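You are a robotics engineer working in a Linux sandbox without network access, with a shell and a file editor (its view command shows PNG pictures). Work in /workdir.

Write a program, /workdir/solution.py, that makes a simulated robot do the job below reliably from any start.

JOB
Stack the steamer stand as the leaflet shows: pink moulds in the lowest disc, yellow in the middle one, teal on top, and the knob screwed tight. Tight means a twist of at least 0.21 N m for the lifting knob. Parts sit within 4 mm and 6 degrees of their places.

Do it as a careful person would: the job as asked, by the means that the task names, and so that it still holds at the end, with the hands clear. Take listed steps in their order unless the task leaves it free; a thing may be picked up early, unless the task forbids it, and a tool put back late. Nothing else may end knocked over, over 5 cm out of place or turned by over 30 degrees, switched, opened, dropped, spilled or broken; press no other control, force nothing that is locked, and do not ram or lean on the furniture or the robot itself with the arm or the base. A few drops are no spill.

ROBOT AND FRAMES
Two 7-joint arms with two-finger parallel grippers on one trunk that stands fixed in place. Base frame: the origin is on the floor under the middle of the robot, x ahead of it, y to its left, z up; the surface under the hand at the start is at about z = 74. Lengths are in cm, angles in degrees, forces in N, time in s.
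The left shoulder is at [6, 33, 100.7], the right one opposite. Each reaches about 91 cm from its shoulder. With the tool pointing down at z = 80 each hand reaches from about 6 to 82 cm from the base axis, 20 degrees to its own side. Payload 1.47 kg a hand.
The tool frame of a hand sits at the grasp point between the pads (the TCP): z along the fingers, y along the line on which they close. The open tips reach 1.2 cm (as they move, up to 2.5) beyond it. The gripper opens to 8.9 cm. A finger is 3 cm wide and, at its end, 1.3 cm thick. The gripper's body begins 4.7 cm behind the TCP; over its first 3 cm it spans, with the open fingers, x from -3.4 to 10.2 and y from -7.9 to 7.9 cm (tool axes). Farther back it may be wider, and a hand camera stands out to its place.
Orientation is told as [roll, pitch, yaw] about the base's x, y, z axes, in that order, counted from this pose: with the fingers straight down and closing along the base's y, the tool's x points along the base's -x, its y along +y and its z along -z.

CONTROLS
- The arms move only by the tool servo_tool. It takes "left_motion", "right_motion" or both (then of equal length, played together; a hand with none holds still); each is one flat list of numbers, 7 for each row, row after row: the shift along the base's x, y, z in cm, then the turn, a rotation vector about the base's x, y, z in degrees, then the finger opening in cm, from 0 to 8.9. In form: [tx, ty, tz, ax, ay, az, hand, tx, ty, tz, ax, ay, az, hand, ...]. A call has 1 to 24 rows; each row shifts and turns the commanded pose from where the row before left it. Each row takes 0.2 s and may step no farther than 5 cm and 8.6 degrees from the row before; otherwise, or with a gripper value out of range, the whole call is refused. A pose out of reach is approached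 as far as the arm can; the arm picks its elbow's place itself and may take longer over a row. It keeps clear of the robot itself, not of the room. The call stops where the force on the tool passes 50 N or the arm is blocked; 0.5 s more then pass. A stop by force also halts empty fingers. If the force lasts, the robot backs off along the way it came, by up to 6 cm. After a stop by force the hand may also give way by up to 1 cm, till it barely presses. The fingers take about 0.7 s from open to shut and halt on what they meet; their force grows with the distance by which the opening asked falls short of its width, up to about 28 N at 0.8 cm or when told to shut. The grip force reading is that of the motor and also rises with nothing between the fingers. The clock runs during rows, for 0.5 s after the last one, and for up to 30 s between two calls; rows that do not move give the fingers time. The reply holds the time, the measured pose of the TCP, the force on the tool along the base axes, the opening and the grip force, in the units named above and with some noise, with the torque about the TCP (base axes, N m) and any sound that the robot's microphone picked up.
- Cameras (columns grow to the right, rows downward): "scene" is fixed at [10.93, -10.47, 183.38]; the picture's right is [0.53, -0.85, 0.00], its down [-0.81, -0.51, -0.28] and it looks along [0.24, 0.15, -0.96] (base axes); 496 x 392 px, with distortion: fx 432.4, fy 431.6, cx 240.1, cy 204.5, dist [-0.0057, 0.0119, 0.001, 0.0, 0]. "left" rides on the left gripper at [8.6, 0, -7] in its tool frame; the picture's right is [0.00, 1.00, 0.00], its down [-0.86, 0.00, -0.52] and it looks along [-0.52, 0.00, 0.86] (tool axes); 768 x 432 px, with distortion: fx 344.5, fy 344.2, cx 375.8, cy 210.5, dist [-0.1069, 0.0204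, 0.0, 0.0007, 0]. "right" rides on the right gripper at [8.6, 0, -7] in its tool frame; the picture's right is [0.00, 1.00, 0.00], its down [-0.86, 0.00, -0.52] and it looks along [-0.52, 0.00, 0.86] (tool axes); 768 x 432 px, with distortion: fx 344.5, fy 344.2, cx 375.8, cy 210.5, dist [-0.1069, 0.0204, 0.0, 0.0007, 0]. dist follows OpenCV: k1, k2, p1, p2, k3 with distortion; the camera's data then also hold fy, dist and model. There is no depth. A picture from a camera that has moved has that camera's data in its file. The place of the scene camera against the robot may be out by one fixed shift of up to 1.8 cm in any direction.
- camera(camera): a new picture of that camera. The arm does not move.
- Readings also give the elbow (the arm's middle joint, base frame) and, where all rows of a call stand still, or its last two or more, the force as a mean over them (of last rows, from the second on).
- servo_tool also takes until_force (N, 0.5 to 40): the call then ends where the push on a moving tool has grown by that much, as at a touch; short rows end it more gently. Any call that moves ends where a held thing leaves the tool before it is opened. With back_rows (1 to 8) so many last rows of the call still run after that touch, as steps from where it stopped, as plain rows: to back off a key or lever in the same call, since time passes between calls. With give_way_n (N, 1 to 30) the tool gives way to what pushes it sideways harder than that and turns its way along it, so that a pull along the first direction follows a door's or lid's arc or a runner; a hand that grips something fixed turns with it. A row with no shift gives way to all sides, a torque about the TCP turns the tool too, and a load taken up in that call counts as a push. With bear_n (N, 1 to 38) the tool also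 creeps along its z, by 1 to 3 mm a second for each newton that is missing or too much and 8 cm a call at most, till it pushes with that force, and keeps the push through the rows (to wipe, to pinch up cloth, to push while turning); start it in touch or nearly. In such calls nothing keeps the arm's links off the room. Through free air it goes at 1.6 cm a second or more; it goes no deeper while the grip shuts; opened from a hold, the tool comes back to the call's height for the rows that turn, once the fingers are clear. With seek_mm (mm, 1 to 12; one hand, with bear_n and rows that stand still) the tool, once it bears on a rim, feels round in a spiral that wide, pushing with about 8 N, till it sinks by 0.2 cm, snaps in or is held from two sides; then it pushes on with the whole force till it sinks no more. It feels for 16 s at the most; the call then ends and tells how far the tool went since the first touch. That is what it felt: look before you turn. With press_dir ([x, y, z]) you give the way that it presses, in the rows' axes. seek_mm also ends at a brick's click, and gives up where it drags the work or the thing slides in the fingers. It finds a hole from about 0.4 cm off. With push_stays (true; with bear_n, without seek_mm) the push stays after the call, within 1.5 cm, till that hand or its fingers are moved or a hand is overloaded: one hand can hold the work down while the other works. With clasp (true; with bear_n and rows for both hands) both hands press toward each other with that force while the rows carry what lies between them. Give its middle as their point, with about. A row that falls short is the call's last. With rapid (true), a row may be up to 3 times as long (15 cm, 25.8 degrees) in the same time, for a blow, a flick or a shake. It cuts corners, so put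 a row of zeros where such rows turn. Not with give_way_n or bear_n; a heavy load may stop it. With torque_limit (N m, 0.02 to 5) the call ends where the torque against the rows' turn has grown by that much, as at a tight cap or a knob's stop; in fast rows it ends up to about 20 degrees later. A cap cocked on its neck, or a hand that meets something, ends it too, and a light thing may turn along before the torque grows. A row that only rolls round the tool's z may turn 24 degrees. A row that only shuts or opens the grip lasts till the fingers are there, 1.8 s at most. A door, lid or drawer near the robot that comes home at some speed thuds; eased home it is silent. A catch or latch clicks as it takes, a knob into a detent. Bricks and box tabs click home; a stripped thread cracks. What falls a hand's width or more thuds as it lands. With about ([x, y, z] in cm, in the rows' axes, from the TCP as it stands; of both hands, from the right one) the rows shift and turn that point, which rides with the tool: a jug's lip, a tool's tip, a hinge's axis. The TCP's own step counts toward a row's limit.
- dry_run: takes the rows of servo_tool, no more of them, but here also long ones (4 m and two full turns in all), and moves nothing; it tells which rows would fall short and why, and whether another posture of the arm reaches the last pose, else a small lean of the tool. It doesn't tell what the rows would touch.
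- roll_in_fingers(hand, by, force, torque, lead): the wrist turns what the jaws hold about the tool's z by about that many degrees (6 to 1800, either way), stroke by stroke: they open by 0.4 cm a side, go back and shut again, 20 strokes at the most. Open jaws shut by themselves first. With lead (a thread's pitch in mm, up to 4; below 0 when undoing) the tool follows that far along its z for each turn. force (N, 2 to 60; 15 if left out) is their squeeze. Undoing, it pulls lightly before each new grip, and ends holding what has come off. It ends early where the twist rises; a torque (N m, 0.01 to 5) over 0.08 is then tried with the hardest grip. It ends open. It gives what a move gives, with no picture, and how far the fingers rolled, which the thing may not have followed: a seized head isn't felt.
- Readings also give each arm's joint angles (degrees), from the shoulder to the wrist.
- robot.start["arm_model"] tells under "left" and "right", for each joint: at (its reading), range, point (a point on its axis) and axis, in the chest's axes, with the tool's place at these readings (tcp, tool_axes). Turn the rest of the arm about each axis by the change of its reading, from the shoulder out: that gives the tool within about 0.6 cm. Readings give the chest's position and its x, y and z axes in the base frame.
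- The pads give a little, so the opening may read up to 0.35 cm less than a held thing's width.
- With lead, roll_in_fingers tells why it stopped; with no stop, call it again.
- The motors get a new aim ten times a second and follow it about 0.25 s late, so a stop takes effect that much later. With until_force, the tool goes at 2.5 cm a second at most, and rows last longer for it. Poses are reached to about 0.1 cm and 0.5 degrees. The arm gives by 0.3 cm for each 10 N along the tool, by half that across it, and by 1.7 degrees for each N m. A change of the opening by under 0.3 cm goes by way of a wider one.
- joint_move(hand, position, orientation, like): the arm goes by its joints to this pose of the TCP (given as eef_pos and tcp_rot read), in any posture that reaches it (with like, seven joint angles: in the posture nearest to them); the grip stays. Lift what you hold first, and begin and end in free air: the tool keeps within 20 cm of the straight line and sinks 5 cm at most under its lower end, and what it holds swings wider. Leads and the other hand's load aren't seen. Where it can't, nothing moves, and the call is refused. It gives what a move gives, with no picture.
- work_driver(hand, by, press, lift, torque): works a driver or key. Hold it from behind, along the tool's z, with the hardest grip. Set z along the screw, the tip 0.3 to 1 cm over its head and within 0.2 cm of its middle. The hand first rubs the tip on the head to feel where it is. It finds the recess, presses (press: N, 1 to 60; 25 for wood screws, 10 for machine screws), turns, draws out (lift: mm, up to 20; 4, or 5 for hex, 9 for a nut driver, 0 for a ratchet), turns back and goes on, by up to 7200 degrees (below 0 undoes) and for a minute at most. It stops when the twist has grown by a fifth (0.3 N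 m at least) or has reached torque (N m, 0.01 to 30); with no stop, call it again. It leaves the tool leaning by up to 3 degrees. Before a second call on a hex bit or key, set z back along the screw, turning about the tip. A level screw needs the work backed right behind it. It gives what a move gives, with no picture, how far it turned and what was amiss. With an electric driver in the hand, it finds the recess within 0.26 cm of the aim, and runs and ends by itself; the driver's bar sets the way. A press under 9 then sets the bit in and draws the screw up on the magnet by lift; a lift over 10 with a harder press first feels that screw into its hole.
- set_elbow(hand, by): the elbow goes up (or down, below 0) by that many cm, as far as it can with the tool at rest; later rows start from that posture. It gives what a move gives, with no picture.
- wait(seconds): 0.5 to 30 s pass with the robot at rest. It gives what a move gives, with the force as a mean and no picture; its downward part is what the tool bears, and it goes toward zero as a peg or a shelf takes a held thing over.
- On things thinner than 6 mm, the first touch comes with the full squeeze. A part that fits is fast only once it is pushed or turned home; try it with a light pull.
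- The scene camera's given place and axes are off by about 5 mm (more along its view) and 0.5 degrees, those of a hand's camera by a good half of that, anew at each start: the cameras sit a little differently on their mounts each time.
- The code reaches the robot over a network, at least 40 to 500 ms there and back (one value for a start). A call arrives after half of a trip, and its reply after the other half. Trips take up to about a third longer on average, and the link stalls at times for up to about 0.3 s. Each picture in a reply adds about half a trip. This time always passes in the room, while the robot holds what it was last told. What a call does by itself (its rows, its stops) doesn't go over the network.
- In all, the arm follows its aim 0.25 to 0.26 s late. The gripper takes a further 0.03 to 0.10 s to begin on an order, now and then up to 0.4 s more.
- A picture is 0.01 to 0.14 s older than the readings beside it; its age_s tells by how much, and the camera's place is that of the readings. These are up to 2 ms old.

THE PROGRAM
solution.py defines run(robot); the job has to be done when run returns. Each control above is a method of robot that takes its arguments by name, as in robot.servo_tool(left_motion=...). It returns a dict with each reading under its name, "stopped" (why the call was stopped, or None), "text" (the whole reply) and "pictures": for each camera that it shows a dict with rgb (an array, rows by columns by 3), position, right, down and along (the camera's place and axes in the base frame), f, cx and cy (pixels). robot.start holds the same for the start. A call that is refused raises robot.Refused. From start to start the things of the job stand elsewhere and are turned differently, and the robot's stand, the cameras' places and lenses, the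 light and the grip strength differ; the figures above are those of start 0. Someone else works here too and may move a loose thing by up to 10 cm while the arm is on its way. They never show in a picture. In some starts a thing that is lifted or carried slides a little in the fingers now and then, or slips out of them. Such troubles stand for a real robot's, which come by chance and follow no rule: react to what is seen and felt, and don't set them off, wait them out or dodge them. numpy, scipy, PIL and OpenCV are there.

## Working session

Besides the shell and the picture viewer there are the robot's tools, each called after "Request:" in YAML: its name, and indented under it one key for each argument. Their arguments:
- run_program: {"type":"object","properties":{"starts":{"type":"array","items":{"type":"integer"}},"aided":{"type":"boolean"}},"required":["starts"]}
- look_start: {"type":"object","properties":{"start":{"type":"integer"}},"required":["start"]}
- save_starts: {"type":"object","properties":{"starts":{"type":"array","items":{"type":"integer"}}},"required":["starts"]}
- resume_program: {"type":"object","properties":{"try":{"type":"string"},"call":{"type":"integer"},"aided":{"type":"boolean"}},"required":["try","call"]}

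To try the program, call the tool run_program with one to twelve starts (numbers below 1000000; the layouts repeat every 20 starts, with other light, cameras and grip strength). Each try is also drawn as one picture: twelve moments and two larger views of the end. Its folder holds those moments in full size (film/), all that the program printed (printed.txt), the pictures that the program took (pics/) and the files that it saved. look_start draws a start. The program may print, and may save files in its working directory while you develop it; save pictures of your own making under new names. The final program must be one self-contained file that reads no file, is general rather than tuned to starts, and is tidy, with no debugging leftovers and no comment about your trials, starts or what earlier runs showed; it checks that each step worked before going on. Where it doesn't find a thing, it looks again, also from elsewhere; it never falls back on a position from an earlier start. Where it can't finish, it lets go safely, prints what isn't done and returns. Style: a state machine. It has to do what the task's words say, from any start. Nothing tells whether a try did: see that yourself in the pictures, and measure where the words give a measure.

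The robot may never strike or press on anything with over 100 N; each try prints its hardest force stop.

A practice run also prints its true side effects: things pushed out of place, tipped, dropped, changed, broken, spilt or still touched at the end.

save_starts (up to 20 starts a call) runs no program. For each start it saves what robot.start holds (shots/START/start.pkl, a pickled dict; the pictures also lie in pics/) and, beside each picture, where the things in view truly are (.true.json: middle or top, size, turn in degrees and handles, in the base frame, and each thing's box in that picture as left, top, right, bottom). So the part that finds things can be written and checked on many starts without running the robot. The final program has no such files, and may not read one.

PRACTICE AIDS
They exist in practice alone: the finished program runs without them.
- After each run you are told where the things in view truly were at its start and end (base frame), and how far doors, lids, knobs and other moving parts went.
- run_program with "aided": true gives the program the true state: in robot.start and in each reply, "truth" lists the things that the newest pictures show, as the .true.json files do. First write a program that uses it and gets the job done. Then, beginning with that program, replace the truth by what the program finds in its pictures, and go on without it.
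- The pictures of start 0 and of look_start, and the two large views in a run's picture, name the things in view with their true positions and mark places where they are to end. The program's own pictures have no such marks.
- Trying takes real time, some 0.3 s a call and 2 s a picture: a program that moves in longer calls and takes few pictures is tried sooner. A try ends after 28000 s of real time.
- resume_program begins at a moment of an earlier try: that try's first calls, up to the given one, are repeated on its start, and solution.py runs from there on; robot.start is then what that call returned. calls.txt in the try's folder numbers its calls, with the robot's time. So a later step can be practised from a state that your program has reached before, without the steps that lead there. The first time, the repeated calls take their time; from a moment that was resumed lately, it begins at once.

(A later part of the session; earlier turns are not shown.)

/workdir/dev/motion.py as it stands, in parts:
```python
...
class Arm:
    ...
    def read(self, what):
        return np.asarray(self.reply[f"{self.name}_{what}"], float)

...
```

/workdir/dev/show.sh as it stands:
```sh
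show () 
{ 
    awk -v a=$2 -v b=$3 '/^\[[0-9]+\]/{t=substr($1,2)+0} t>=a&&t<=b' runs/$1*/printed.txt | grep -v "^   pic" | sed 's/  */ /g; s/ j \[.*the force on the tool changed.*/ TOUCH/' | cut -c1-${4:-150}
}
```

Request:
run_program:
  starts: [41,44,46,47]

```text
start 41: the program ran to its end; ended at 1365 s after 794 calls; force stops 0; side effects: none; picture: runs/013_start41/film.png
truly, at the start (base frame, cm): steamer stand middle [54.2, 4.2, 81.0], turned 103.0 degrees; pink cake mould middle [42.6, 44.9, 76.0], turned -90.0 degrees; pink cake mould middle [50.8, 36.3, 76.0], turned -90.0 degrees; pink cake mould middle [46.2, -34.2, 76.0], turned 30.0 degrees; pink cake mould middle [51.5, -15.9, 76.0], turned -90.0 degrees; spacer sleeve middle [68.7, 47.7, 75.9], turned -172.0 degrees; steamer disc middle [63.3, 33.5, 75.2], turned -90.0 degrees; yellow cake mould middle [40.9, 26.2, 76.0], turned 71.0 degrees; yellow cake mould middle [50.8, 44.9, 76.0], turned -90.0 degrees; yellow cake mould middle [43.3, -24.5, 76.0], turned -90.0 degrees; yellow cake mould middle [59.3, -35.0, 76.0], turned 88.0 degrees; spacer sleeve middle [40.5, -42.6, 75.5], turned -23.0 degrees; steamer disc middle [64.0, -21.7, 75.2], turned -90.0 degrees; teal cake mould middle [42.6, 36.3, 76.0], turned -90.0 degrees; teal cake mould middle [69.0, 14.8, 75.6], turned 9.0 degrees; teal cake mould middle [43.3, -15.9, 76.0], turned -90.0 degrees
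truly, at the end (base frame, cm): steamer stand middle [54.2, 3.9, 81.0], turned 103.0 degrees; pink cake mould middle [57.0, 8.2, 76.7], turned -77.0 degrees; pink cake mould middle [51.5, -0.5, 76.7], turned -168.0 degrees; pink cake mould middle [49.9, 6.6, 76.7], turned 87.0 degrees; steamer disc middle [40.1, -5.5, 75.5], turned -129.0 degrees; yellow cake mould middle [55.3, -1.1, 81.3], turned 65.0 degrees; yellow cake mould middle [59.3, 5.1, 81.3], turned -92.0 degrees; yellow cake mould middle [49.4, 2.8, 81.3], turned -122.0 degrees; yellow cake mould middle [53.0, 9.0, 81.3], turned 101.0 degrees; spacer sleeve middle [54.2, 3.9, 83.7], turned -22.0 degrees; steamer disc middle [54.2, 3.9, 81.4], turned -122.0 degrees; teal cake mould middle [42.6, 36.3, 76.0], turned -90.0 degrees; teal cake mould middle [69.0, 14.8, 75.6], turned 9.0 degrees; teal cake mould middle [43.3, -15.9, 76.0], turned -90.0 degrees; teal cake mould middle [51.5, -24.5, 76.0], turned -90.0 degrees; lifting knob middle [86.2, -26.0, 75.6], turned -135.0 degrees
-16.  144.  -10.   71. -129.]
   pic 121
[1078] PLAN
[1078] SEARCH
   pic 122
[1083] PLAN
[1083] SEARCH
   pic 123
[1087] PLAN
[1087] SEARCH
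   pic 124
[1092] PLAN
[1092] SEARCH
   pic 125
[1098] PLAN
   errand right disc [40.24 -5.6  74.67] lean 0 cost 0.6 hole None [54.24  3.9  85.2 ] w 84 cpu 0.2
[1098] APPROACH
   pic 126
The disc part is not where it was seen; looking for it again.
[1109] PLAN
[1109] SEARCH
   pic 127
[1117] PLAN
[1117] SEARCH
   elbow right [  3.59 -53.49 122.1 ] -> [  6.04 -39.87 130.08] [  44.  -13.  -66.  119.  -13.   67. -130.]
   pic 128
[1129] PLAN
[1129] SEARCH
   pic 129
[1134] PLAN
[1134] SEARCH
   pic 130
[1138] PLAN
[1138] SEARCH
   pic 131
[1150] PLAN
[1150] SEARCH
   elbow right [  8.05  -4.86 109.3 ] -> [  2.    -8.44 117.23] [ 108.   63. -131.  140.   42.   91.   97.]
   pic 132
[1162] PLAN
[1162] SEARCH
   pic 133
[1167] PLAN
[1167] SEARCH
   pic 134
[1171] PLAN
[1171] SEARCH
   pic 135
[1176] PLAN
[1176] SEARCH
   elbow right [  5.66 -12.1  121.94] -> [  8.07 -25.05 129.24] [115.  13. -93. 113.  14.  68. 129.]
   pic 136
[1184] PLAN
[1184] SEARCH
   pic 137
[1191] PLAN
[1191] SEARCH
   pic 138
[1195] PLAN
[1195] SEARCH
   pic 139
[1200] PLAN
[1200] SEARCH
   pic 140
[1205] PLAN
[1205] SEARCH
   pic 141
[1211] PLAN
[1211] SEARCH
   pic 142
[1218] PLAN
[1218] SEARCH
   pic 143
[1222] PLAN
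[1222] SEARCH
   pic 144
[1227] PLAN
[1227] SEARCH
   pic 145
[1232] PLAN
[1232] SEARCH
   elbow left [ -7.47  49.38 121.64] -> [ -8.02  38.   126.26] [ 13. -40. -20. 149. -14.  70.  13.]
   pic 146
[1240] PLAN
[1240] SEARCH
   pic 147
[1248] PLAN
[1248] SEARCH
   pic 148
[1252] PLAN
[1252] SEARCH
   pic 149
[1257] PLAN
[1257] SEARCH
   pic 150
[1261] PLAN
[1261] SEARCH
   pic 151
[1268] PLAN
[1268] SEARCH
   pic 152
[1275] PLAN
[1275] SEARCH
   pic 153
[1279] PLAN
[1279] SEARCH
   pic 154
[1284] PLAN
[1284] SEARCH
   pic 155
[1289] PLAN
[1289] SEARCH
   pic 156
[1296] PLAN
   errand right disc [40.26 -5.63 74.67] lean 0 cost 0.6 hole None [54.24  3.9  85.2 ] w 84 cpu 0.2
[1296] APPROACH
   elbow right [  0.01 -11.83 120.7 ] -> [  6.54 -21.09 127.74] [113.  19. -75. 132.  26.  46.  65.]
   pic 157
The disc part is not where it was seen; looking for it again.
[1308] PLAN
[1308] SEARCH
   pic 158
[1316] PLAN
[1316] SEARCH
   pic 159
[1326] PLAN
[1326] SEARCH
   pic 160
[1330] PLAN
[1330] SEARCH
   pic 161
[1335] PLAN
[1335] SEARCH
   pic 162
[1347] PLAN
[1347] SEARCH
   pic 163
[1359] GIVE_UP
Not done: stopped at the disc.
[1359] CLEAR

start 44: the program ran to its end; ended at 1104 s after 442 calls; force stops 0; side effects: st pink4 is still touched; picture: runs/013_start44/film.png
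truly, at the start (base frame, cm): steamer stand middle [58.9, 11.3, 81.0], turned -126.0 degrees; pink cake mould middle [44.5, 59.3, 75.6], turned 137.0 degrees; pink cake mould middle [50.3, 40.8, 76.0], turned -91.0 degrees; pink cake mould middle [41.7, -26.5, 76.0], turned -88.0 degrees; pink cake mould middle [49.4, -9.0, 76.0], turned -88.0 degrees; spacer sleeve middle [59.6, 60.3, 75.5], turned 110.0 degrees; steamer disc middle [62.7, 37.8, 75.2], turned -91.0 degrees; yellow cake mould middle [41.9, 32.4, 76.0], turned -91.0 degrees; yellow cake mould middle [50.4, 49.4, 76.0], turned -91.0 degrees; yellow cake mould middle [41.5, -17.9, 76.0], turned -88.0 degrees; yellow cake mould middle [49.9, -26.2, 76.0], turned -88.0 degrees; spacer sleeve middle [63.0, -37.4, 75.5], turned 47.0 degrees; steamer disc middle [62.1, -14.5, 75.2], turned -88.0 degrees; teal cake mould middle [41.2, 40.0, 76.0], turned 117.0 degrees; teal cake mould middle [50.1, 32.2, 76.0], turned -91.0 degrees; teal cake mould middle [41.2, -9.3, 76.0], turned -88.0 degrees
truly, at the end (base frame, cm): steamer stand middle [58.9, 11.3, 81.0], turned -126.0 degrees; pink cake mould middle [44.5, 59.3, 75.6], turned 137.0 degrees; pink cake mould middle [63.9, 12.2, 76.7], turned -125.0 degrees; pink cake mould middle [41.7, -26.5, 76.0], turned -88.0 degrees; pink cake mould middle [34.0, -39.1, 94.4], turned -97.0 degrees; spacer sleeve middle [59.6, 60.3, 75.5], turned 110.0 degrees; steamer disc middle [62.7, 37.8, 75.2], turned -91.0 degrees; yellow cake mould middle [41.9, 32.4, 76.0], turned -91.0 degrees; yellow cake mould middle [50.4, 49.4, 76.0], turned -91.0 degrees; yellow cake mould middle [41.5, -17.9, 76.0], turned -88.0 degrees; yellow cake mould middle [49.9, -26.2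, 76.0], turned -88.0 degrees; spacer sleeve middle [63.0, -37.4, 75.5], turned 47.0 degrees; steamer disc middle [62.1, -14.5, 75.2], turned -88.0 degrees; teal cake mould middle [41.2, 40.0, 76.0], turned 117.0 degrees; teal cake mould middle [50.1, 32.2, 76.0], turned -91.0 degrees; teal cake mould middle [41.2, -9.3, 76.0], turned -88.0 degrees
 right [ 53.72   9.82  94.05   0.6  -10.4    9.1 ] [ 53.53  10.43  93.9   -0.09 -10.    10.15]
[1093] CARRY
   ! right [ 53.79   9.89  93.99   0.6  -10.4    9.1 ] -> [ 53.53  10.43  93.9   -0.09 -10.    10.15] F [ 0.2  0.2 -0.8] o 5.07 j [ 175.  -67.  -90.   81.  -77.   90. -112.] right hand out of reach, approached as far as the arm can: row 1 (row 1: joint 1 at its end (1 is at the shoulder); short by 0.4 cm and 1.0 degrees)
   travel failed right [ 53.79   9.89  93.99   0.6  -10.4    9.1 ] [ 53.53  10.43  93.9   -0.09 -10.    10.15]
[1094] CARRY
   ! right [ 53.78   9.89  93.99   0.6  -10.4    9.1 ] -> [ 53.53  10.43  93.9   -0.09 -10.    10.15] F [-0.1  0.3 -0.7] o 5.07 j [ 175.  -67.  -90.   81.  -77.   90. -112.] right hand out of reach, approached as far as the arm can: row 2 (row 2: joint 1 at its end (1 is at the shoulder); short by 0.3 cm and 1.0 degrees)
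   travel failed right [ 53.78   9.89  93.99   0.6  -10.4    9.1 ] [ 53.53  10.43  93.9   -0.09 -10.    10.15]
[1095] CARRY
   ! right [ 53.78   9.89  93.99   0.6  -10.4    9.1 ] -> [ 53.53  10.43  93.9   -0.09 -10.    10.15] F [ 0.5 -0.3 -0.3] o 5.07 j [ 175.  -67.  -90.   81.  -77.   90. -112.] right hand out of reach, approached as far as the arm can: row 1 (row 1: joint 1 at its end (1 is at the shoulder); short by 0.3 cm and 1.0 degrees)
   travel failed right [ 53.78   9.89  93.99   0.6  -10.4    9.1 ] [ 53.53  10.43  93.9   -0.09 -10.    10.15]
[1096] CARRY
   ! right [ 53.78   9.89  93.99   0.6  -10.4    9.1 ] -> [ 53.53  10.43  93.9   -0.09 -10.    10.15] F [0.2 0.4 0.1] o 5.07 j [ 175.  -67.  -90.   81.  -77.   90. -112.] right hand out of reach, approached as far as the arm can: row 1 (row 1: joint 1 at its end (1 is at the shoulder); short by 0.3 cm and 1.0 degrees)
   travel failed right [ 53.78   9.89  93.99   0.6  -10.4    9.1 ] [ 53.53  10.43  93.9   -0.09 -10.    10.15]
[1096] CARRY
   ! right [ 53.78   9.89  93.99   0.6  -10.4    9.1 ] -> [ 53.53  10.43  93.9   -0.09 -10.    10.15] F [ 0.2 -0.3 -1.4] o 5.07 j [ 175.  -67.  -90.   81.  -77.   90. -112.] right hand out of reach, approached as far as the arm can: row 2 (row 2: joint 1 at its end (1 is at the shoulder); short by 0.4 cm and 1.0 degrees)
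   travel failed right [ 53.78   9.89  93.99   0.6  -10.4    9.1 ] [ 53.53  10.43  93.9   -0.09 -10.    10.15]
[1098] CARRY
[1099] GIVE_UP
Not done: stopped at the pink.
[1099] CLEAR
   elbow right [  1.93 -61.74 106.61] -> [ -3.46 -57.6  114.56] [ 60. -68. -50. 145. -46.  93. -94.]

start 46: the program ran to its end; ended at 1691 s after 720 calls; force stops 0; side effects: none; picture: runs/013_start46/film.png
truly, at the start (base frame, cm): steamer stand middle [53.0, -2.2, 81.0], turned -115.0 degrees; pink cake mould middle [45.7, 35.0, 76.0], turned -124.0 degrees; pink cake mould middle [55.9, 25.6, 76.0], turned -88.0 degrees; pink cake mould middle [45.9, -39.9, 76.0], turned -164.0 degrees; pink cake mould middle [55.7, -23.3, 76.0], turned -89.0 degrees; spacer sleeve middle [71.8, 46.2, 75.5], turned -127.0 degrees; steamer disc middle [68.5, 24.9, 75.2], turned 2.0 degrees; yellow cake mould middle [47.9, 16.8, 76.0], turned -88.0 degrees; yellow cake mould middle [55.6, 34.2, 76.0], turned -88.0 degrees; yellow cake mould middle [46.2, -31.4, 76.0], turned -15.0 degrees; yellow cake mould middle [57.4, -43.6, 76.0], turned 17.0 degrees; spacer sleeve middle [89.2, -30.7, 75.5], turned 96.0 degrees; steamer disc middle [68.4, -28.9, 75.2], turned -89.0 degrees; teal cake mould middle [47.7, 25.4, 76.0], turned -88.0 degrees; teal cake mould middle [56.1, 17.0, 76.0], turned -88.0 degrees; teal cake mould middle [47.5, -23.5, 76.0], turned -89.0 degrees
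truly, at the end (base frame, cm): steamer stand middle [53.0, -2.2, 81.0], turned -115.0 degrees; pink cake mould middle [48.3, -4.0, 76.7], turned 166.0 degrees; pink cake mould middle [54.8, -7.1, 76.7], turned -114.0 degrees; steamer disc middle [53.0, -2.2, 86.0], turned -25.0 degrees; yellow cake mould middle [57.8, -4.3, 81.3], turned -69.0 degrees; yellow cake mould middle [50.9, -6.9, 81.3], turned -112.0 degrees; yellow cake mould middle [48.4, -0.1, 81.3], turned 36.0 degrees; yellow cake mould middle [55.1, 2.5, 81.3], turned 21.0 degrees; steamer disc middle [53.0, -2.2, 81.4], turned -69.0 degrees; teal cake mould middle [51.3, 2.6, 85.9], turned -83.0 degrees; teal cake mould middle [54.8, -7.0, 85.9], turned -129.0 degrees; teal cake mould middle [48.4, -3.9, 85.9], turned -85.0 degrees; teal cake mould middle [58.0, -0.5, 85.9], turned 26.0 degrees; lifting knob middle [53.0, -2.2, 88.4], turned 96.0 degrees; knob tray middle [60.4, -31.8, 74.6], turned -89.0 degrees; sleeve tray middle [60.4, 25.8, 74.6], turned -88.0 degrees
.76 dz -0.01 tilt 0.5
[1489] THREAD
   pic 135
   held q 0.65 [-0.13 -0.04  3.96] d [ 0.01 -0.   -0.01] swing 0.0
   stack True [53.11 -2.17] [20.51 66.28 19.96] q 0.62 sh 0.77 dz -0.01 tilt 0.4
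   ! right [  53.2    -2.09   91.44    0.1    -0.2  -150.  ] -> [  53.17   -2.13   91.71    0.4     0.15 -150.  ] F [-1.1  0.3  0.1] o 3.24 j [ 76.  30. -52.  98.  26.  65. -13.] stopped in row 4 (right hand): the force on the tool changed by as much as was asked; the commanded pose now lies on the row's line, as far along as the tool got
   glide False [5, 7, 221] [-4, 3, 182] [7, -3, 100] [2, 0, 68]
   left [ 0.02 -0.    0.68 -0.3  -0.3   0.  ] F [-1.1  0.3  0.1] j [ 76.  30. -52.  98.  26.  65. -13.] w 3
[1502] START_KNOB
   pic 136
   held q 0.67 [-0.14 -0.04  3.99] d [-0.01  0.01  0.03] swing 0.0
   left [ 0.02 -0.    0.68 -0.3  -0.3   0.  ] F [-2.6 -0.1  5.4] j [ 76.  30. -51.  98.  25.  65. -13.] w 3
[1504] RELEASE
[1511] CHECK
   pic 137
   part knob [53.11 -2.19 87.38] tilt 1.8 q 0.80 misturn -0.5 open 4.54 0.0
[1511] SCREW
   glide True [3, -10, 505] [2, 12, 378] [1, -4, 258] [-3, 6, 125] [6, -11, -4]
   roll time: 1586.5 | right_eef_pos: [52.93, -2.22, 91.09] | right_tcp_rot: [0.3, -0.7, 30.6] | right_force: [-0.1, 0.3, -0.2] | right_mean force: [0.33, -0.14, -0.04] | right_wrist_torque: [-0.02, 0.03, 0.03] | right_opening: 4.76 | right_gripper_force: 0.0 | right_joint angles: [55.9, 21.6, -26.1, 100.8, 11.2, 59.3, 175.1] | right_elbow: [16.46, -21.72, 126.15] | fingers rolled: 1090.0 | strokes: 7
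   roll time: 1647.1 | right_eef_pos: [52.94, -2.28, 90.99] | right_tcp_rot: [-0.5, -0.5, 50.3] | right_force: [0.2, 0.0, 0.3] | right_mean force: [-0.09, 0.07, -0.14] | right_wrist_torque: [0.02, 0.03, 0.03] | right_opening: 4.76 | right_gripper_force: 0.1 | right_joint angles: [43.2, 20.2, -11.3, 101.0, 4.2, 58.7, 160.2] | right_elbow: [17.62, -23.38, 126.45] | fingers rolled: 880.0 | strokes: 6
   roll time: 1682.1 | right_eef_pos: [53.0, -2.19, 91.01] | right_tcp_rot: [0.3, 0.4, -128.0] | right_force: [1.0, 0.1, -1.0] | right_mean force: [0.02, 0.04, -0.25] | right_wrist_torque: [0.01, 0.01, 0.0] | right_opening: 4.78 | right_gripper_force: 0.0 | right_joint angles: [20.3, 20.7, 14.8, 100.5, -6.2, 59.1, -14.6] | right_elbow: [19.46, -26.5, 126.52] | fingers rolled: 208.0 | strokes: 4 | stopped: the twist at the wrist rose to the torque asked for
[1686] CHECK
   pic 138
   part knob [52.93 -2.24 86.57] tilt 1.4 q 0.71 misturn -0.5 open 4.65 0.1
[1686] CLEAR

start 47: the program ran to its end; ended at 546 s after 260 calls; force stops 0; side effects: st disc1 is still touched; picture: runs/013_start47/film.png
truly, at the start (base frame, cm): steamer stand middle [48.2, -3.1, 81.0], turned -105.0 degrees; pink cake mould middle [43.1, 44.8, 75.6], turned -43.0 degrees; pink cake mould middle [46.5, 26.5, 76.0], turned -90.0 degrees; pink cake mould middle [38.3, -43.1, 76.0], turned -90.0 degrees; pink cake mould middle [46.5, -25.9, 76.0], turned -90.0 degrees; spacer sleeve middle [63.9, 7.0, 75.5], turned 151.0 degrees; steamer disc middle [59.0, 23.7, 75.2], turned -90.0 degrees; yellow cake mould middle [38.3, 17.9, 76.0], turned -90.0 degrees; yellow cake mould middle [46.5, 35.1, 76.0], turned -90.0 degrees; yellow cake mould middle [38.3, -34.5, 76.0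], turned -90.0 degrees; yellow cake mould middle [59.7, -45.0, 76.0], turned 121.0 degrees; spacer sleeve middle [62.1, -52.9, 75.5], turned 9.0 degrees; steamer disc middle [59.0, -31.7, 75.2], turned -90.0 degrees; teal cake mould middle [38.3, 26.5, 76.0], turned -90.0 degrees; teal cake mould middle [46.5, 17.9, 76.0], turned -90.0 degrees; teal cake mould middle [38.3, -25.9, 76.0], turned -90.0 degrees
truly, at the end (base frame, cm): steamer stand middle [48.1, -3.2, 81.0], turned -105.0 degrees; pink cake mould middle [43.7, -5.9, 76.7], turned -115.0 degrees; pink cake mould middle [45.5, 1.2, 76.7], turned -45.0 degrees; pink cake mould middle [52.5, -0.7, 76.7], turned -105.0 degrees; spacer sleeve middle [63.9, 7.0, 75.5], turned 151.0 degrees; steamer disc middle [34.1, 38.7, 94.4], turned 107.0 degrees; yellow cake mould middle [38.3, 17.9, 76.0], turned -90.0 degrees; yellow cake mould middle [46.5, 35.1, 76.0], turned -90.0 degrees; yellow cake mould middle [38.3, -34.5, 76.0], turned -90.0 degrees; yellow cake mould middle [59.7, -45.0, 76.0], turned 121.0 degrees; steamer disc middle [48.1, -3.2, 81.4], turned -73.0 degrees; teal cake mould middle [38.3, 26.5, 76.0], turned -90.0 degrees; teal cake mould middle [46.5, 17.9, 76.0], turned -90.0 degrees; teal cake mould middle [38.3, -25.9, 76.0], turned -90.0 degrees; teal cake mould middle [46.5, -34.5, 76.0], turned -90.0 degrees; lifting knob middle [70.9, -48.8, 75.6], turned 109.0 degrees
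-3.01   89.24   -0.1    -6.52 -118.76] F [ 2.5  2.1 -2.8] o 3.27 j [ 66.  20. -33. 106.   8.  63. -31.] stopped in row 5 (right hand): the force on the tool changed by as much as was asked; the commanded pose now lies on the row's line, as far along as the tool got
   glide False [2, -10, 341] [12, -9, 287] [8, 1, 232] [7, -5, 162] [1, 1, 113] [3, 2, 72] [-3, 6, 32]
The disc part did not go down the rod; lifting it and trying again.
   ! right [  48.17   -3.13   93.99    0.3    -5.8  -119.1 ] -> [  48.11   -3.13   93.9     0.2    -6.   -119.1 ] F [ 0.4  0.4 -1.1] o 2.53 j [ 66.  16. -33. 103.   6.  68. -30.] stopped in row 6 (right hand): the held thing left the tool; the commanded pose is now the measured one
   left [ 0.03  0.06  9.87  0.42  0.47 -0.12] F [ 0.4  0.4 -1.1] j [ 66.  16. -33. 103.   6.  68. -30.] w -26
[411] CARRY
[411] LOST
The disc part has slipped out; looking for it.
   pic 42
[412] PLAN
   errand left disc [59.03 23.43 74.34] lean 0 cost 0.5 hole None [48.06 -3.42 80.6 ] w -35 cpu 0.1
[412] APPROACH
   pic 43
[421] GRASP
   glide True [-11, 12, 499] [-6, 2, 333] [-5, 3, 168] [5, -6, -5]
   part disc [59.01 23.74 74.41] tilt 0.0 q 0.91 misturn 0.0 open 3.19 28.0
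[434] CARRY
[438] AIM
   pic 44
   held q 0.79 [-0.15  0.03  2.95] d [-0.07  0.04 -0.  ] swing 0.0
   stack False [48.06 -3.42] [29.84] q 0.31 sh 0.59 dz 0.23 tilt 0.9
[438] FIND_STAND
   pic 45
   stack False [48.06 -3.42] [29.84] q 0.00 sh 0.01 dz 0.00 tilt 0.0
   pic 46
   stack False [48.06 -3.42] [29.84] q 0.75 sh 0.05 dz 2.80 tilt 4.6
   pic 47
   stack False [48.06 -3.42] [29.84] q 0.00 sh 0.01 dz 0.00 tilt 0.0
   elbow left [ 28.95  47.34 113.  ] -> [ 24.01  46.29 120.45] [ 130.  -51.  -74.  116.  -49.   85. -104.]
   pic 48
   stack False [48.06 -3.42] [29.84] q 0.37 sh 0.13 dz 0.76 tilt 3.5
   pic 49
   stack False [48.06 -3.42] [29.84] q 0.38 sh 0.26 dz 0.39 tilt 1.3
   pic 50
   stack False [48.06 -3.42] [29.84] q 0.00 sh 0.00 dz 0.00 tilt 0.0
   pic 51
   stack False [48.06 -3.42] [29.84] q 0.34 sh 0.24 dz -0.59 tilt 3.6
   pic 52
   stack False [48.06 -3.42] [29.84] q 0.00 sh 0.00 dz 0.00 tilt 0.0
   pic 53
   stack False [48.06 -3.42] [29.84] q 0.35 sh 0.10 dz 0.62 tilt 4.1
   pic 54
   stack False [48.06 -3.42] [29.84] q 0.00 sh 0.00 dz 0.00 tilt 0.0
   pic 55
   stack False [48.06 -3.42] [29.84] q 0.41 sh 0.27 dz 0.52 tilt 0.9
   pic 56
   stack False [48.06 -3.42] [29.84] q 0.37 sh 0.33 dz -0.54 tilt 3.6
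[541] GIVE_UP
Not done: stopped at the disc.
[541] CLEAR
```

```bash
cd /workdir; N=22 python3 dev/dig.py 013 | cut -c1-260
```

```text
== 013_start41 placed 11 t 1359 heldq 0.43 stackq 0.60 misturn 0.7 elbow 9
   101 AIM pink slid [-0.49 -0.1   0.  ] 0.0 q0.78
   143 AIM pink slid [ 0.07  0.05 -0.43] 0.0 q0.71
   249 GRASP sleeve  ! left [ 68.78 47.75 81.88 -0.2 -0.4 150.1 ] -> [ 68.73 47.69 81.88 -0.24 -0.2 149.92] F [ 0. -0.4 -0.9] o 2.81 j [ 133. -58. -126. 76. -48. 70. -19.] stopped in row 6 (left hand): the held thing left the tool; the commanded pose is now th
   260 LOST
   260 The sleeve part has slipped out; looking for it.
   284 The sleeve part did not go down the rod; lifting it and trying again.
   302 The sleeve part did not go down the rod; lifting it and trying again.
   318 The sleeve part did not go down the rod; lifting it and trying again.
   332 The sleeve part did not go down the rod; lifting it and trying again.
   346 The sleeve part did not go down the rod; lifting it and trying again.
   363 The sleeve part did not go down the rod; lifting it and trying again.
   376 The sleeve part did not go down the rod; lifting it and trying again.
   394 The sleeve part did not go down the rod; lifting it and trying again.
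   407 The sleeve part did not go down the rod; lifting it and trying again.
   425 The sleeve part did not go down the rod; lifting it and trying again.
   438 The sleeve part did not go down the rod; lifting it and trying again.
   452 The sleeve part did not go down the rod; lifting it and trying again.
   469 The sleeve part did not go down the rod; lifting it and trying again.
   487 The sleeve part did not go down the rod; lifting it and trying again.
   ...
   1347 SEARCH
   1359 GIVE_UP
   1359 Not done: stopped at the disc.
== 013_start44 placed 1 t 1099 heldq 0.68 stackq 0.77 misturn 0.0 elbow 5
   60 FIND_STAND  stack False [59.06 11.8 ] [9.32] q 0.86 sh 1.00 dz -0.62 tilt 0.2
   101 FIND_STAND  stack False [59.4  11.16] [9.34] q 0.86 sh 1.00 dz -0.62 tilt 0.4
   141 FIND_STAND  stack False [59.37 11.18] [9.32] q 0.86 sh 1.00 dz -0.63 tilt 0.3
   183 FIND_STAND  stack False [59.07 11.82] [9.33] q 0.86 sh 1.00 dz -0.61 tilt 0.3
   225 FIND_STAND  stack False [59.36 11.18] [9.33] q 0.87 sh 1.00 dz -0.63 tilt 0.3
   265 FIND_STAND  stack False [59.08 11.8 ] [9.3] q 0.87 sh 1.00 dz -0.62 tilt 0.3
   307 FIND_STAND  stack False [59.07 11.81] [9.33] q 0.87 sh 1.00 dz -0.63 tilt 0.3
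   346 FIND_STAND  stack False [59.07 11.8 ] [9.31] q 0.87 sh 1.00 dz -0.62 tilt 0.3
   384 FIND_STAND  stack False [59.07 11.81] [9.29] q 0.87 sh 1.00 dz -0.62 tilt 0.3
   422 FIND_STAND  stack False [59.07 11.81] [9.34] q 0.86 sh 1.00 dz -0.61 tilt 0.3
   460 FIND_STAND  stack False [59.06 11.81] [9.34] q 0.86 sh 1.00 dz -0.64 tilt 0.3
   499 FIND_STAND  stack False [59.07 11.79] [9.33] q 0.87 sh 1.00 dz -0.64 tilt 0.2
   539 FIND_STAND  stack False [59.08 11.79] [9.35] q 0.86 sh 1.00 dz -0.61 tilt 0.3
   577 FIND_STAND  stack False [59.08 11.79] [9.31] q 0.86 sh 1.00 dz -0.64 tilt 0.3
   615 FIND_STAND  stack False [59.05 11.81] [9.32] q 0.86 sh 1.00 dz -0.63 tilt 0.3
   653 FIND_STAND  stack False [59.06 11.81] [9.28] q 0.87 sh 1.00 dz -0.62 tilt 0.3
   694 FIND_STAND  stack False [59.08 11.82] [9.28] q 0.86 sh 1.00 dz -0.63 tilt 0.3
   735 FIND_STAND  stack False [59.06 11.82] [9.28] q 0.86 sh 1.00 dz -0.62 tilt 0.3
   775 FIND_STAND  stack False [59.08 11.81] [9.29] q 0.87 sh 1.00 dz -0.61 tilt 0.3
   ...
   1096 CARRY  travel failed right [ 53.78 9.89 93.99 0.6 -10.4 9.1 ] [ 53.53 10.43 93.9 -0.09 -10. 10.15]
   1099 GIVE_UP
   1099 Not done: stopped at the pink.
== 013_start46 placed 16 t 1686 heldq 0.58 stackq 0.59 misturn 1.4 elbow 8
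   151 The pink part is not where it was seen; looking for it again.
   240 AIM pink slid [-0.02 -0.11 -0.41] 0.0 q0.64
   259 SEARCH
   266 SEARCH
   277 The pink part is not where it was seen; looking for it again.
   289 SEARCH
   294 SEARCH
   305 SEARCH
   311 SEARCH
   321 The pink part is not where it was seen; looking for it again.
   332 SEARCH
   336 SEARCH
   346 SEARCH
   351 SEARCH
   356 SEARCH
   368 SEARCH
   381 The pink part is not where it was seen; looking for it again.
   388 SEARCH
   393 SEARCH
   ...
   roll [52.93, -2.22, 91.09] 1090.0
   roll [52.94, -2.28, 90.99] 880.0
   roll [53.0, -2.19, 91.01] 208.0 the twist at the wrist rose to the torque asked for
== 013_start47 placed 5 t 541 heldq 0.71 stackq 0.00 misturn 0.0 elbow 2
   241 AIM pink slid [-0.28  0.11  0.37] -0.0 q0.77
   329 The disc part did not go down the rod; lifting it and trying again.
   350 The disc part did not go down the rod; lifting it and trying again.
   371 THREAD disc slid [-0.    0.01  0.44] 0.0 q0.85
   371 The disc part did not go down the rod; lifting it and trying again.
   392 AIM disc slid [ 0.14  0.01 -0.01] -6.1 q0.82
   392 The disc part did not go down the rod; lifting it and trying again.
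   392 THREAD disc  ! right [ 48.17 -3.13 93.99 0.3 -5.8 -119.1 ] -> [ 48.11 -3.13 93.9 0.2 -6. -119.1 ] F [ 0.4 0.4 -1.1] o 2.53 j [ 66. 16. -33. 103. 6. 68. -30.] stopped in row 6 (right hand): the held thing left the tool; the commanded pose is now the meas
   411 LOST
   411 The disc part has slipped out; looking for it.
   438 AIM disc stack False [48.06 -3.42] [29.84] q 0.31 sh 0.59 dz 0.23 tilt 0.9
   438 FIND_STAND
   438 FIND_STAND disc stack False [48.06 -3.42] [29.84] q 0.00 sh 0.01 dz 0.00 tilt 0.0
   438 FIND_STAND disc stack False [48.06 -3.42] [29.84] q 0.75 sh 0.05 dz 2.80 tilt 4.6
   438 FIND_STAND disc stack False [48.06 -3.42] [29.84] q 0.00 sh 0.01 dz 0.00 tilt 0.0
   438 FIND_STAND disc stack False [48.06 -3.42] [29.84] q 0.37 sh 0.13 dz 0.76 tilt 3.5
   438 FIND_STAND disc stack False [48.06 -3.42] [29.84] q 0.38 sh 0.26 dz 0.39 tilt 1.3
   438 FIND_STAND disc stack False [48.06 -3.42] [29.84] q 0.00 sh 0.00 dz 0.00 tilt 0.0
   438 FIND_STAND disc stack False [48.06 -3.42] [29.84] q 0.34 sh 0.24 dz -0.59 tilt 3.6
   ...
   438 FIND_STAND disc stack False [48.06 -3.42] [29.84] q 0.37 sh 0.33 dz -0.54 tilt 3.6
   541 GIVE_UP
   541 Not done: stopped at the disc.
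```

```bash
cd /workdir; source dev/show.sh; show 013_start41 249 333 170; grep -n "mount" runs/013_start41/printed.txt | cut -c1-100
```

```text
[249] GRASP
 glide True [4, 6, 439] [0, -1, 210] [0, -4, -1]
 ! left [ 68.78 47.75 81.88 -0.2 -0.4 150.1 ] -> [ 68.73 47.69 81.88 -0.24 -0.2 149.92] F [ 0. -0.4 -0.9] o 2.81 j [ 133. -58. -126. 76. -48. 70. -19.] stopped in row 6 (
 part sleeve [68.74 47.74 74.32] tilt 0.0 q 0.84 misturn 0.0 open 2.81 0.0
[260] CARRY
[260] LOST
The sleeve part has slipped out; looking for it.
[263] PLAN
 errand left sleeve [68.73 47.57 74.28] lean 0 cost 0.0 hole None [54.29 4.16 77.6 ] w -43 cpu 0.2
[263] APPROACH
[268] GRASP
 glide True [4, -4, 437] [10, 0, 218] [-2, -3, -8]
 part sleeve [68.7 47.61 74.33] tilt 0.0 q 0.83 misturn 0.0 open 3.19 16.8
[279] CARRY
[284] AIM
 held q 0.73 [-0.09 -0.02 3.93] d [-0.11 0.02 -0.06] swing 0.0
 stack True [54.27 4.16] [57.63] q 0.73 sh 0.95 dz 0.02 tilt 0.7
[284] THREAD
 held q 0.74 [-0.09 -0.02 3.92] d [ 0.01 -0. -0.01] swing 0.0
 stack True [54.3 4.16] [57.64] q 0.74 sh 0.95 dz 0.02 tilt 0.8
 ! left [ 54.36 4.13 90.33 -0.1 -0.1 149.9 ] -> [ 54.42 4.05 89.82 -0.1 0.02 150.28] F [-1.2 0.6 0.1] o 3.19 TOUCH
 glide False [-3, 6, 333] [-2, 4, 281] [-2, 4, 211] [1, 4, 174] [-3, -3, 108] [0, 2, 61] [0, 4, 51]
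The sleeve part did not go down the rod; lifting it and trying again.
 left [ 0.07 -0.01 10.21 0. -0. -0.1 ] F [0.2 0. 0.5] j [ 159. -38. -112. 95. -37. 73. 24.] w 1
[300] CARRY
[302] AIM
 held q 0.74 [-0.09 -0.02 3.93] d [-0. 0. 0.01] swing 0.0
 stack True [54.29 4.15] [57.66] q 0.73 sh 0.95 dz 0.00 tilt 0.7
[302] THREAD
 held q 0.73 [-0.1 -0.02 3.93] d [-0. -0. 0.] swing 0.0
 stack True [54.26 4.17] [57.64] q 0.73 sh 0.95 dz 0.00 tilt 0.8
 ! left [ 54.26 4.17 90.23 -0.1 -0.1 149.9 ] -> [ 54.34 4.14 89.93 -0.1 -0.1 149.88] F [-0.5 0.1 -0.4] o 3.19 TOUCH
 glide False [-8, -4, 331] [-2, 2, 272] [8, -1, 238] [0, 7, 159] [-4, -3, 111] [0, 8, 52] [-3, 4, 40]
The sleeve part did not go down the rod; lifting it and trying again.
 left [ 0.08 -0.06 10.26 0. -0. -0.1 ] F [-0.3 -0.3 -0.3] j [ 158. -38. -111. 95. -37. 74. 25.] w 1
[317] CARRY
[318] AIM
 held q 0.74 [-0.09 -0.02 3.93] d [ 0. -0. -0.] swing 0.0
 stack True [54.29 4.17] [57.69] q 0.74 sh 0.95 dz -0.02 tilt 0.7
[318] THREAD
 held q 0.72 [-0.09 -0.02 3.93] d [-0. 0. -0.] swing 0.0
 stack True [54.26 4.15] [57.66] q 0.74 sh 0.95 dz 0.02 tilt 0.7
 ! left [ 54.34 4.06 91.65 -0.1 -0.1 149.9 ] -> [ 54.3 4.1 90.8 -0.1 -0.06 149.8 ] F [0.4 0. 0.2] o 3.19 TOUCH
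 glide False [4, -9, 340] [-6, -6, 285] [8, 1, 218] [3, 1, 187] [0, 7, 182]
The sleeve part did not go down the rod; lifting it and trying again.
 left [ 0.02 -0.01 10.26 0. -0. -0.1 ] F [ 0. -0.2 -0.6] j [ 158. -39. -111. 94. -38. 74. 25.] w 1
[332] CARRY
[332] AIM
 held q 0.69 [-0.18 -0.01 3.98] d [-0.09 0.01 0.05] swing -0.0
 stack True [54.28 4.15] [57.66] q 0.74 sh 0.96 dz 0.00 tilt 0.8
[332] THREAD
 held q 0.69 [-0.1 -0.02 3.93] d [ 0.08 -0.01 -0.05] swing -0.0
 stack True [54.28 4.18] [57.64] q 0.74 sh 0.95 dz 0.02 tilt 0.7
 ! left [ 54.43 4.12 91.7 -0.1 -0.1 149.9 ] -> [ 54.42 4.24 91.59 -0.1 -0.1 149.96] F [-0.3 1. 0.1] o 3.19 TOUCH
 glide False [1, -1, 336] [3, -4, 282] [-3, 1, 216] [1, -7, 187]
The sleeve part did not go down the rod; lifting it and trying again.
 left [ 0.02 -0.05 10.23 -0. 0. -0.1 ] F [-0.3 1. -0.2] j [ 158. -39. -110. 95. -38. 74. 25.] w 1
15:   mount 4 [-0.01 -0.03  0.1   0.22  0.03  0.28] misfit 0.33
17:   mounts [array([-0.01, -0.03,  0.1 ,  0.22,  0.03,  0.28]), array([0., 0., 0., 0., 0., 0.])] []
23:   mount 4 [-0.    0.16 -0.12 -0.12  0.09 -0.03] misfit 0.30
25:   mounts [array([-0.01, -0.03,  0.1 ,  0.22,  0.03,  0.28]), array([-0.  ,  0.16, -0.12, -0.12, 
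```

```bash
cd /workdir; source dev/show.sh; show 013_start47 315 400 170 | grep -v "^\[\|left \["; grep  "mount " runs/013_start47/printed.txt | cut -c1-100
```

```text
 held q 0.80 [0.1 0.05 3.08] d [ 0.05 0.07 -0.01] swing 0.0
 stack True [48.12 -3.36] [29.7] q 0.68 sh 0.62 dz -0.02 tilt 0.5
 held q 0.80 [0.1 0.05 3.09] d [ 0. -0. 0.] swing 0.0
 ! right [ 48.06 -3.35 89.46 -0.2 0. -119.6 ] -> [ 48.16 -3.32 88.93 0.29 -0.31 -119.6 ] F [1.8 1.6 0.7] o 3.27 TOUCH
 glide False [-11, -4, 334] [-6, -14, 285] [-2, -6, 224] [1, -1, 185] [1, 6, 92] [1, 4, 60] [3, 7, 47]
The disc part did not go down the rod; lifting it and trying again.
 held q 0.81 [0.1 0.05 3.09] d [0. 0. 0.] swing 0.0
 stack True [48.1 -3.37] [29.78] q 0.69 sh 0.61 dz -0.01 tilt 0.5
 held q 0.82 [0.1 0.05 3.09] d [ 0. -0. 0.] swing -0.0
 ! right [ 48.07 -3.29 89.39 0. 0. -119.5 ] -> [ 47.96 -3.32 88.91 -0.11 0.25 -119.76] F [ 0.1 0. -0.7] o 3.27 TOUCH
 glide False [-2, -9, 331] [0, 6, 281] [-1, -9, 226] [10, 3, 167] [4, 2, 113] [2, 3, 55] [10, 10, 40]
The disc part did not go down the rod; lifting it and trying again.
 held q 0.81 [0.1 0.05 3.09] d [ 0. 0. -0.] swing -0.0
 stack True [48.09 -3.38] [29.76] q 0.67 sh 0.62 dz 0.01 tilt 0.5
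 held q 0.85 [0.1 0.05 3.53] d [-0. 0.01 0.44] swing 0.0
 glide True [2, -1, 288] [-5, 7, 231] [2, 5, 188] [0, 7, 99] [-4, 10, 60] [-6, 7, -3]
 ! right [ 47.94 -3.41 89.05 0.1 -0.5 -119.2 ] -> [ 48.04 -3.62 87.68 0.21 -0.31 -119.3 ] F [ 2. 2.4 -1.5] o 3.27 TOUCH
 glide False [-7, 10, 484]
The disc part did not go down the rod; lifting it and trying again.
 held q 0.82 [0.25 0.06 3.52] d [ 0.14 0.01 -0.01] swing -6.1
 stack True [48.06 -3.42] [29.84] q 0.68 sh 0.59 dz 0.00 tilt 0.5
 held q 0.83 [0.25 0.06 3.51] d [ 0.01 -0. -0. ] swing -0.0
 ! right [ 48.11 -3.13 89.74 0.2 -6. -119.1 ] -> [ 48.03 -3.01 89.24 -0.1 -6.52 -118.76] F [ 2.5 2.1 -2.8] o 3.27 TOUCH
 glide False [2, -10, 341] [12, -9, 287] [8, 1, 232] [7, -5, 162] [1, 1, 113] [3, 2, 72] [-3, 6, 32]
The disc part did not go down the rod; lifting it and trying again.
 ! right [ 48.17 -3.13 93.99 0.3 -5.8 -119.1 ] -> [ 48.11 -3.13 93.9 0.2 -6. -119.1 ] F [ 0.4 0.4 -1.1] o 2.53 j [ 66. 16. -33. 103. 6. 68. -30.] stopped in row 6 (right 
   mount 3 [ 0.28  0.    0.53 -0.02  0.01  0.49] misfit 0.42
   mount 4 [0.26 0.13 0.06 0.06 0.07 0.53] misfit 0.37
```

```bash
cd /workdir; cat > dev/thr.py <<'E'
import sys,re,glob,math,numpy as np
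for d in sorted(glob.glob('runs/'+sys.argv[1]+'*')):
    L=open(d+'/printed.txt').read().split('\n'); st='';n=0;first=False;out=[]
    for l in L:
        m=re.match(r'\[(\d+)\] (\w+)',l)
        if m: t,st=m.groups(); first=True; continue
        if l.startswith('   errand'): kind=l.split()[2]; arm=l.split()[1]
        if l.startswith('Placed'):
            n=0
            if out: print(d[5:],arm,kind,' '.join(out)); out=[]
        if 'lifting it' in l: n+=1
        if l.startswith('   glide') and st=='THREAD':
            e=np.array(eval('['+l.split(None,2)[2].replace('] [','],[')+']'))
            if first:
                dz=6*math.sqrt(n%8); a=math.radians(137.5*n); p=e[:,:2]+(dz*math.cos(a),dz*math.sin(a))
                q=p[np.abs(e[:,2]-(190 if e[-1,2]>150 else 45)).argmin()]
                out.append('%s(%d,%d)'%('OK' if 'True' in l else 'top' if e[-1,2]>150 else 'sh%d'%e[-1,2],*q))
            elif 'False' in l: out.append('jam%d'%e[-1,2])
            first=False
    if out: print(d[5:],arm,kind,' '.join(out))
E
python3 dev/thr.py 013; source dev/show.sh; show 013_start41 780 1060 200 | grep -v "^ left \[\|^ stack True\|^\[.*\(SEARCH\|PLAN\|AIM\)" | tail -50 | cut -c1-190
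```

```text
013_start41 left sleeve sh51(0,4) sh40(-7,8) top(3,-7) top(7,1) sh48(-9,-3) top(20,-6) sh45(-7,9) top(-6,-8) sh49(0,2) top(-2,0) top(-1,-5) sh48(-3,12) sh48(-9,-7) top(22,-1) sh36(-13,12) top(-7,-10) sh83(-6,1) sh41(-9,4) top(6,-8) sh38(-5,6) sh40(-11,-4) top(6,0) OK(-12,3)
013_start41 right disc top(1,-1) sh47(-9,9) OK(-5,4) jam494 top(2,3) top(-7,0) sh33(-4,9) OK(-1,-11)
013_start41 right sleeve OK(5,2)
013_start46 left sleeve sh41(-7,-1) sh39(0,0) top(4,-6) sh50(1,2) OK(-14,3)
013_start46 right disc sh43(-3,5) sh37(-10,7) sh47(-1,-11) top(2,11) OK(-9,-5)
013_start46 right sleeve sh23(6,0) OK(-7,-3)
013_start46 left disc sh5(8,-3) sh129(-12,0) sh37(-4,-10) sh46(10,-3) OK(-14,-2)
013_start46 right knob sh105(2,6) sh68(-2,4)
013_start47 right sleeve OK(-2,-4)
013_start47 left disc sh47(3,7) sh40(5,14) OK(-3,1) jam484 sh32(3,14)
[932] CHECK
Placed: yellow.
 part yellow [55.44 -1.13 79.69] tilt 1.0 q 0.86 misturn -0.1 open 6.77 0.0
[932] TURN_DISC
 errand left yellow [50.78 45.13 74.26] lean 0 cost 1.2 hole 0 [59.29 5.05 79.7 ] w -0 cpu 0.4
[932] APPROACH
[938] GRASP
 glide True [1, -5, 439] [2, -5, 217] [-1, -6, 5]
 part yellow [50.85 44.87 74.41] tilt 0.0 q 0.87 misturn -0.1 open 5.09 10.8
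[950] CARRY
 held q 0.82 [-0.12 -0.02 3.88] d [-0.16 0.03 -0.3 ] swing -0.0
[955] SEAT
 held q 0.83 [-0.13 -0.02 3.89] d [-0. 0. 0.01] swing -0.0
 glide True [6, -3, 239] [-7, 9, 160] [4, 5, 71] [2, 0, 6]
[966] RELEASE
[970] CHECK
Placed: yellow.
 part yellow [59.36 5.09 79.68] tilt 0.8 q 0.84 misturn -0.7 open 6.76 0.0
[970] TURN_DISC
 errand right yellow [ 43.32 -24.56 74.33] lean 10 cost 3.8 hole 2 [49.29 2.81 79.7 ] w -32 cpu 0.2
[970] APPROACH
[978] GRASP
 glide True [-56, -44, 490] [-38, -35, 326] [-18, -21, 158] [3, 6, 3]
 part yellow [ 43.26 -24.56 74.31] tilt 0.0 q 0.76 misturn -0.7 open 5.11 10.4
[991] CARRY
 held q 0.85 [-0.46 -0.02 3.97] d [ 0.03 -0.05 -0.13] swing -0.0
[995] SEAT
 held q 0.81 [-0.45 -0.02 3.97] d [0. 0. 0.] swing -0.0
 glide True [9, 5, 237] [2, 4, 156] [-4, 11, 83] [4, 4, -2]
[1008] RELEASE
[1013] CHECK
Placed: yellow.
 part yellow [49.35 2.81 79.66] tilt 0.9 q 0.87 misturn -0.3 open 6.75 0.0
[1013] TURN_DISC
 errand right sleeve [ 40.58 -42.54 74.02] lean 0 cost 1.1 hole None [54.24 3.91 82.2 ] w -45 cpu 0.7
[1013] APPROACH
[1019] GRASP
 glide True [7, 4, 441] [2, 15, 213] [-3, 15, -10]
 part sleeve [ 40.56 -42.63 74.03] tilt 0.0 q 0.91 misturn -0.3 open 3.26 18.6
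[1030] CARRY
 held q 0.77 [-0.11 -0. 3.98] d [-0.06 -0.14 -0.01] swing 0.0
[1035] THREAD
 held q 0.77 [-0.12 -0. 3.98] d [-0. -0. 0.] swing -0.0
 glide True [7, 21, 331] [-2, 1, 293] [-2, 2, 220] [-6, 2, 163] [2, 0, 107] [5, 2, 65] [-3, 3, -4]
 glide True [-3, -1, 178] [-5, -1, 3]
[1053] RELEASE
[1057] CHECK
Placed: sleeve.
 part sleeve [54.27 3.93 82.2 ] tilt 0.6 q 0.76 misturn -0.2 open 4.82 0.1
[1057] TURN_DISC
```

```bash
cd /workdir; grep -n "^\[3[0-3][0-9]\]" runs/013_start47/printed.txt | head -12; awk '$2>310 && $2<335' runs/013_start47/calls.txt | tr '\n' ';'; ls runs/013_start47/model*; echo; awk '$2>276 && $2<290' runs/013_start41/calls.txt | tr '\n' ';'; ls runs/013_start41/model* | head -8; grep -A12 "errand.*disc" runs/013_start47/printed.txt | head -14 | cut -c1-150
```

```text
145:[303] RELEASE
146:[308] CHECK
151:[308] TURN_DISC
152:[308] PLAN
154:[308] APPROACH
156:[313] GRASP
159:[324] CARRY
160:[329] AIM
164:[329] THREAD
154 312.9 s servo_tool;155 313.0 s camera;156 315.4 s servo_tool;157 317.2 s servo_tool;158 319.0 s servo_tool;159 320.8 s servo_tool;160 322.3 s servo_tool;161 324.2 s servo_tool;162 328.8 s servo_tool;163 329.0 s camera;164 331.6 s servo_tool;165 332.8 s servo_tool;166 332.9 s camera;167 334.2 s servo_tool;runs/013_start47/model_0064.pkl
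runs/013_start47/model_0123.pkl
runs/013_start47/model_0171.pkl
runs/013_start47/model_0213.pkl
runs/013_start47/model_0256.pkl
runs/013_start47/model_0307.pkl
runs/013_start47/model_0412.pkl

140 277.0 s servo_tool;141 278.8 s servo_tool;142 283.5 s servo_tool;143 283.6 s camera;144 285.1 s servo_tool;145 286.1 s servo_tool;146 286.2 s camera;147 287.7 s servo_tool;148 289.3 s servo_tool;runs/013_start41/model_0059.pkl
runs/013_start41/model_0116.pkl
runs/013_start41/model_0158.pkl
runs/013_start41/model_0202.pkl
runs/013_start41/model_0242.pkl
runs/013_start41/model_0263.pkl
runs/013_start41/model_0654.pkl
runs/013_start41/model_0776.pkl
   errand right disc [ 58.94 -31.8   74.47] lean 0 cost 0.0 hole None [48.18 -3.16 80.6 ] w -29 cpu 0.1
[308] APPROACH
   pic 33
[313] GRASP
   glide True [-3, -4, 429] [-4, -10, 222] [-1, -6, 8]
   part disc [ 59.   -31.67  74.43] tilt 0.0 q 0.88 misturn 0.0 open 3.27 27.8
[324] CARRY
[329] AIM
   pic 34
   held q 0.80 [0.1  0.05 3.08] d [ 0.05  0.07 -0.01] swing 0.0
   stack True [48.12 -3.36] [29.7] q 0.68 sh 0.62 dz -0.02 tilt 0.5
[329] THREAD
   pic 35
--
```

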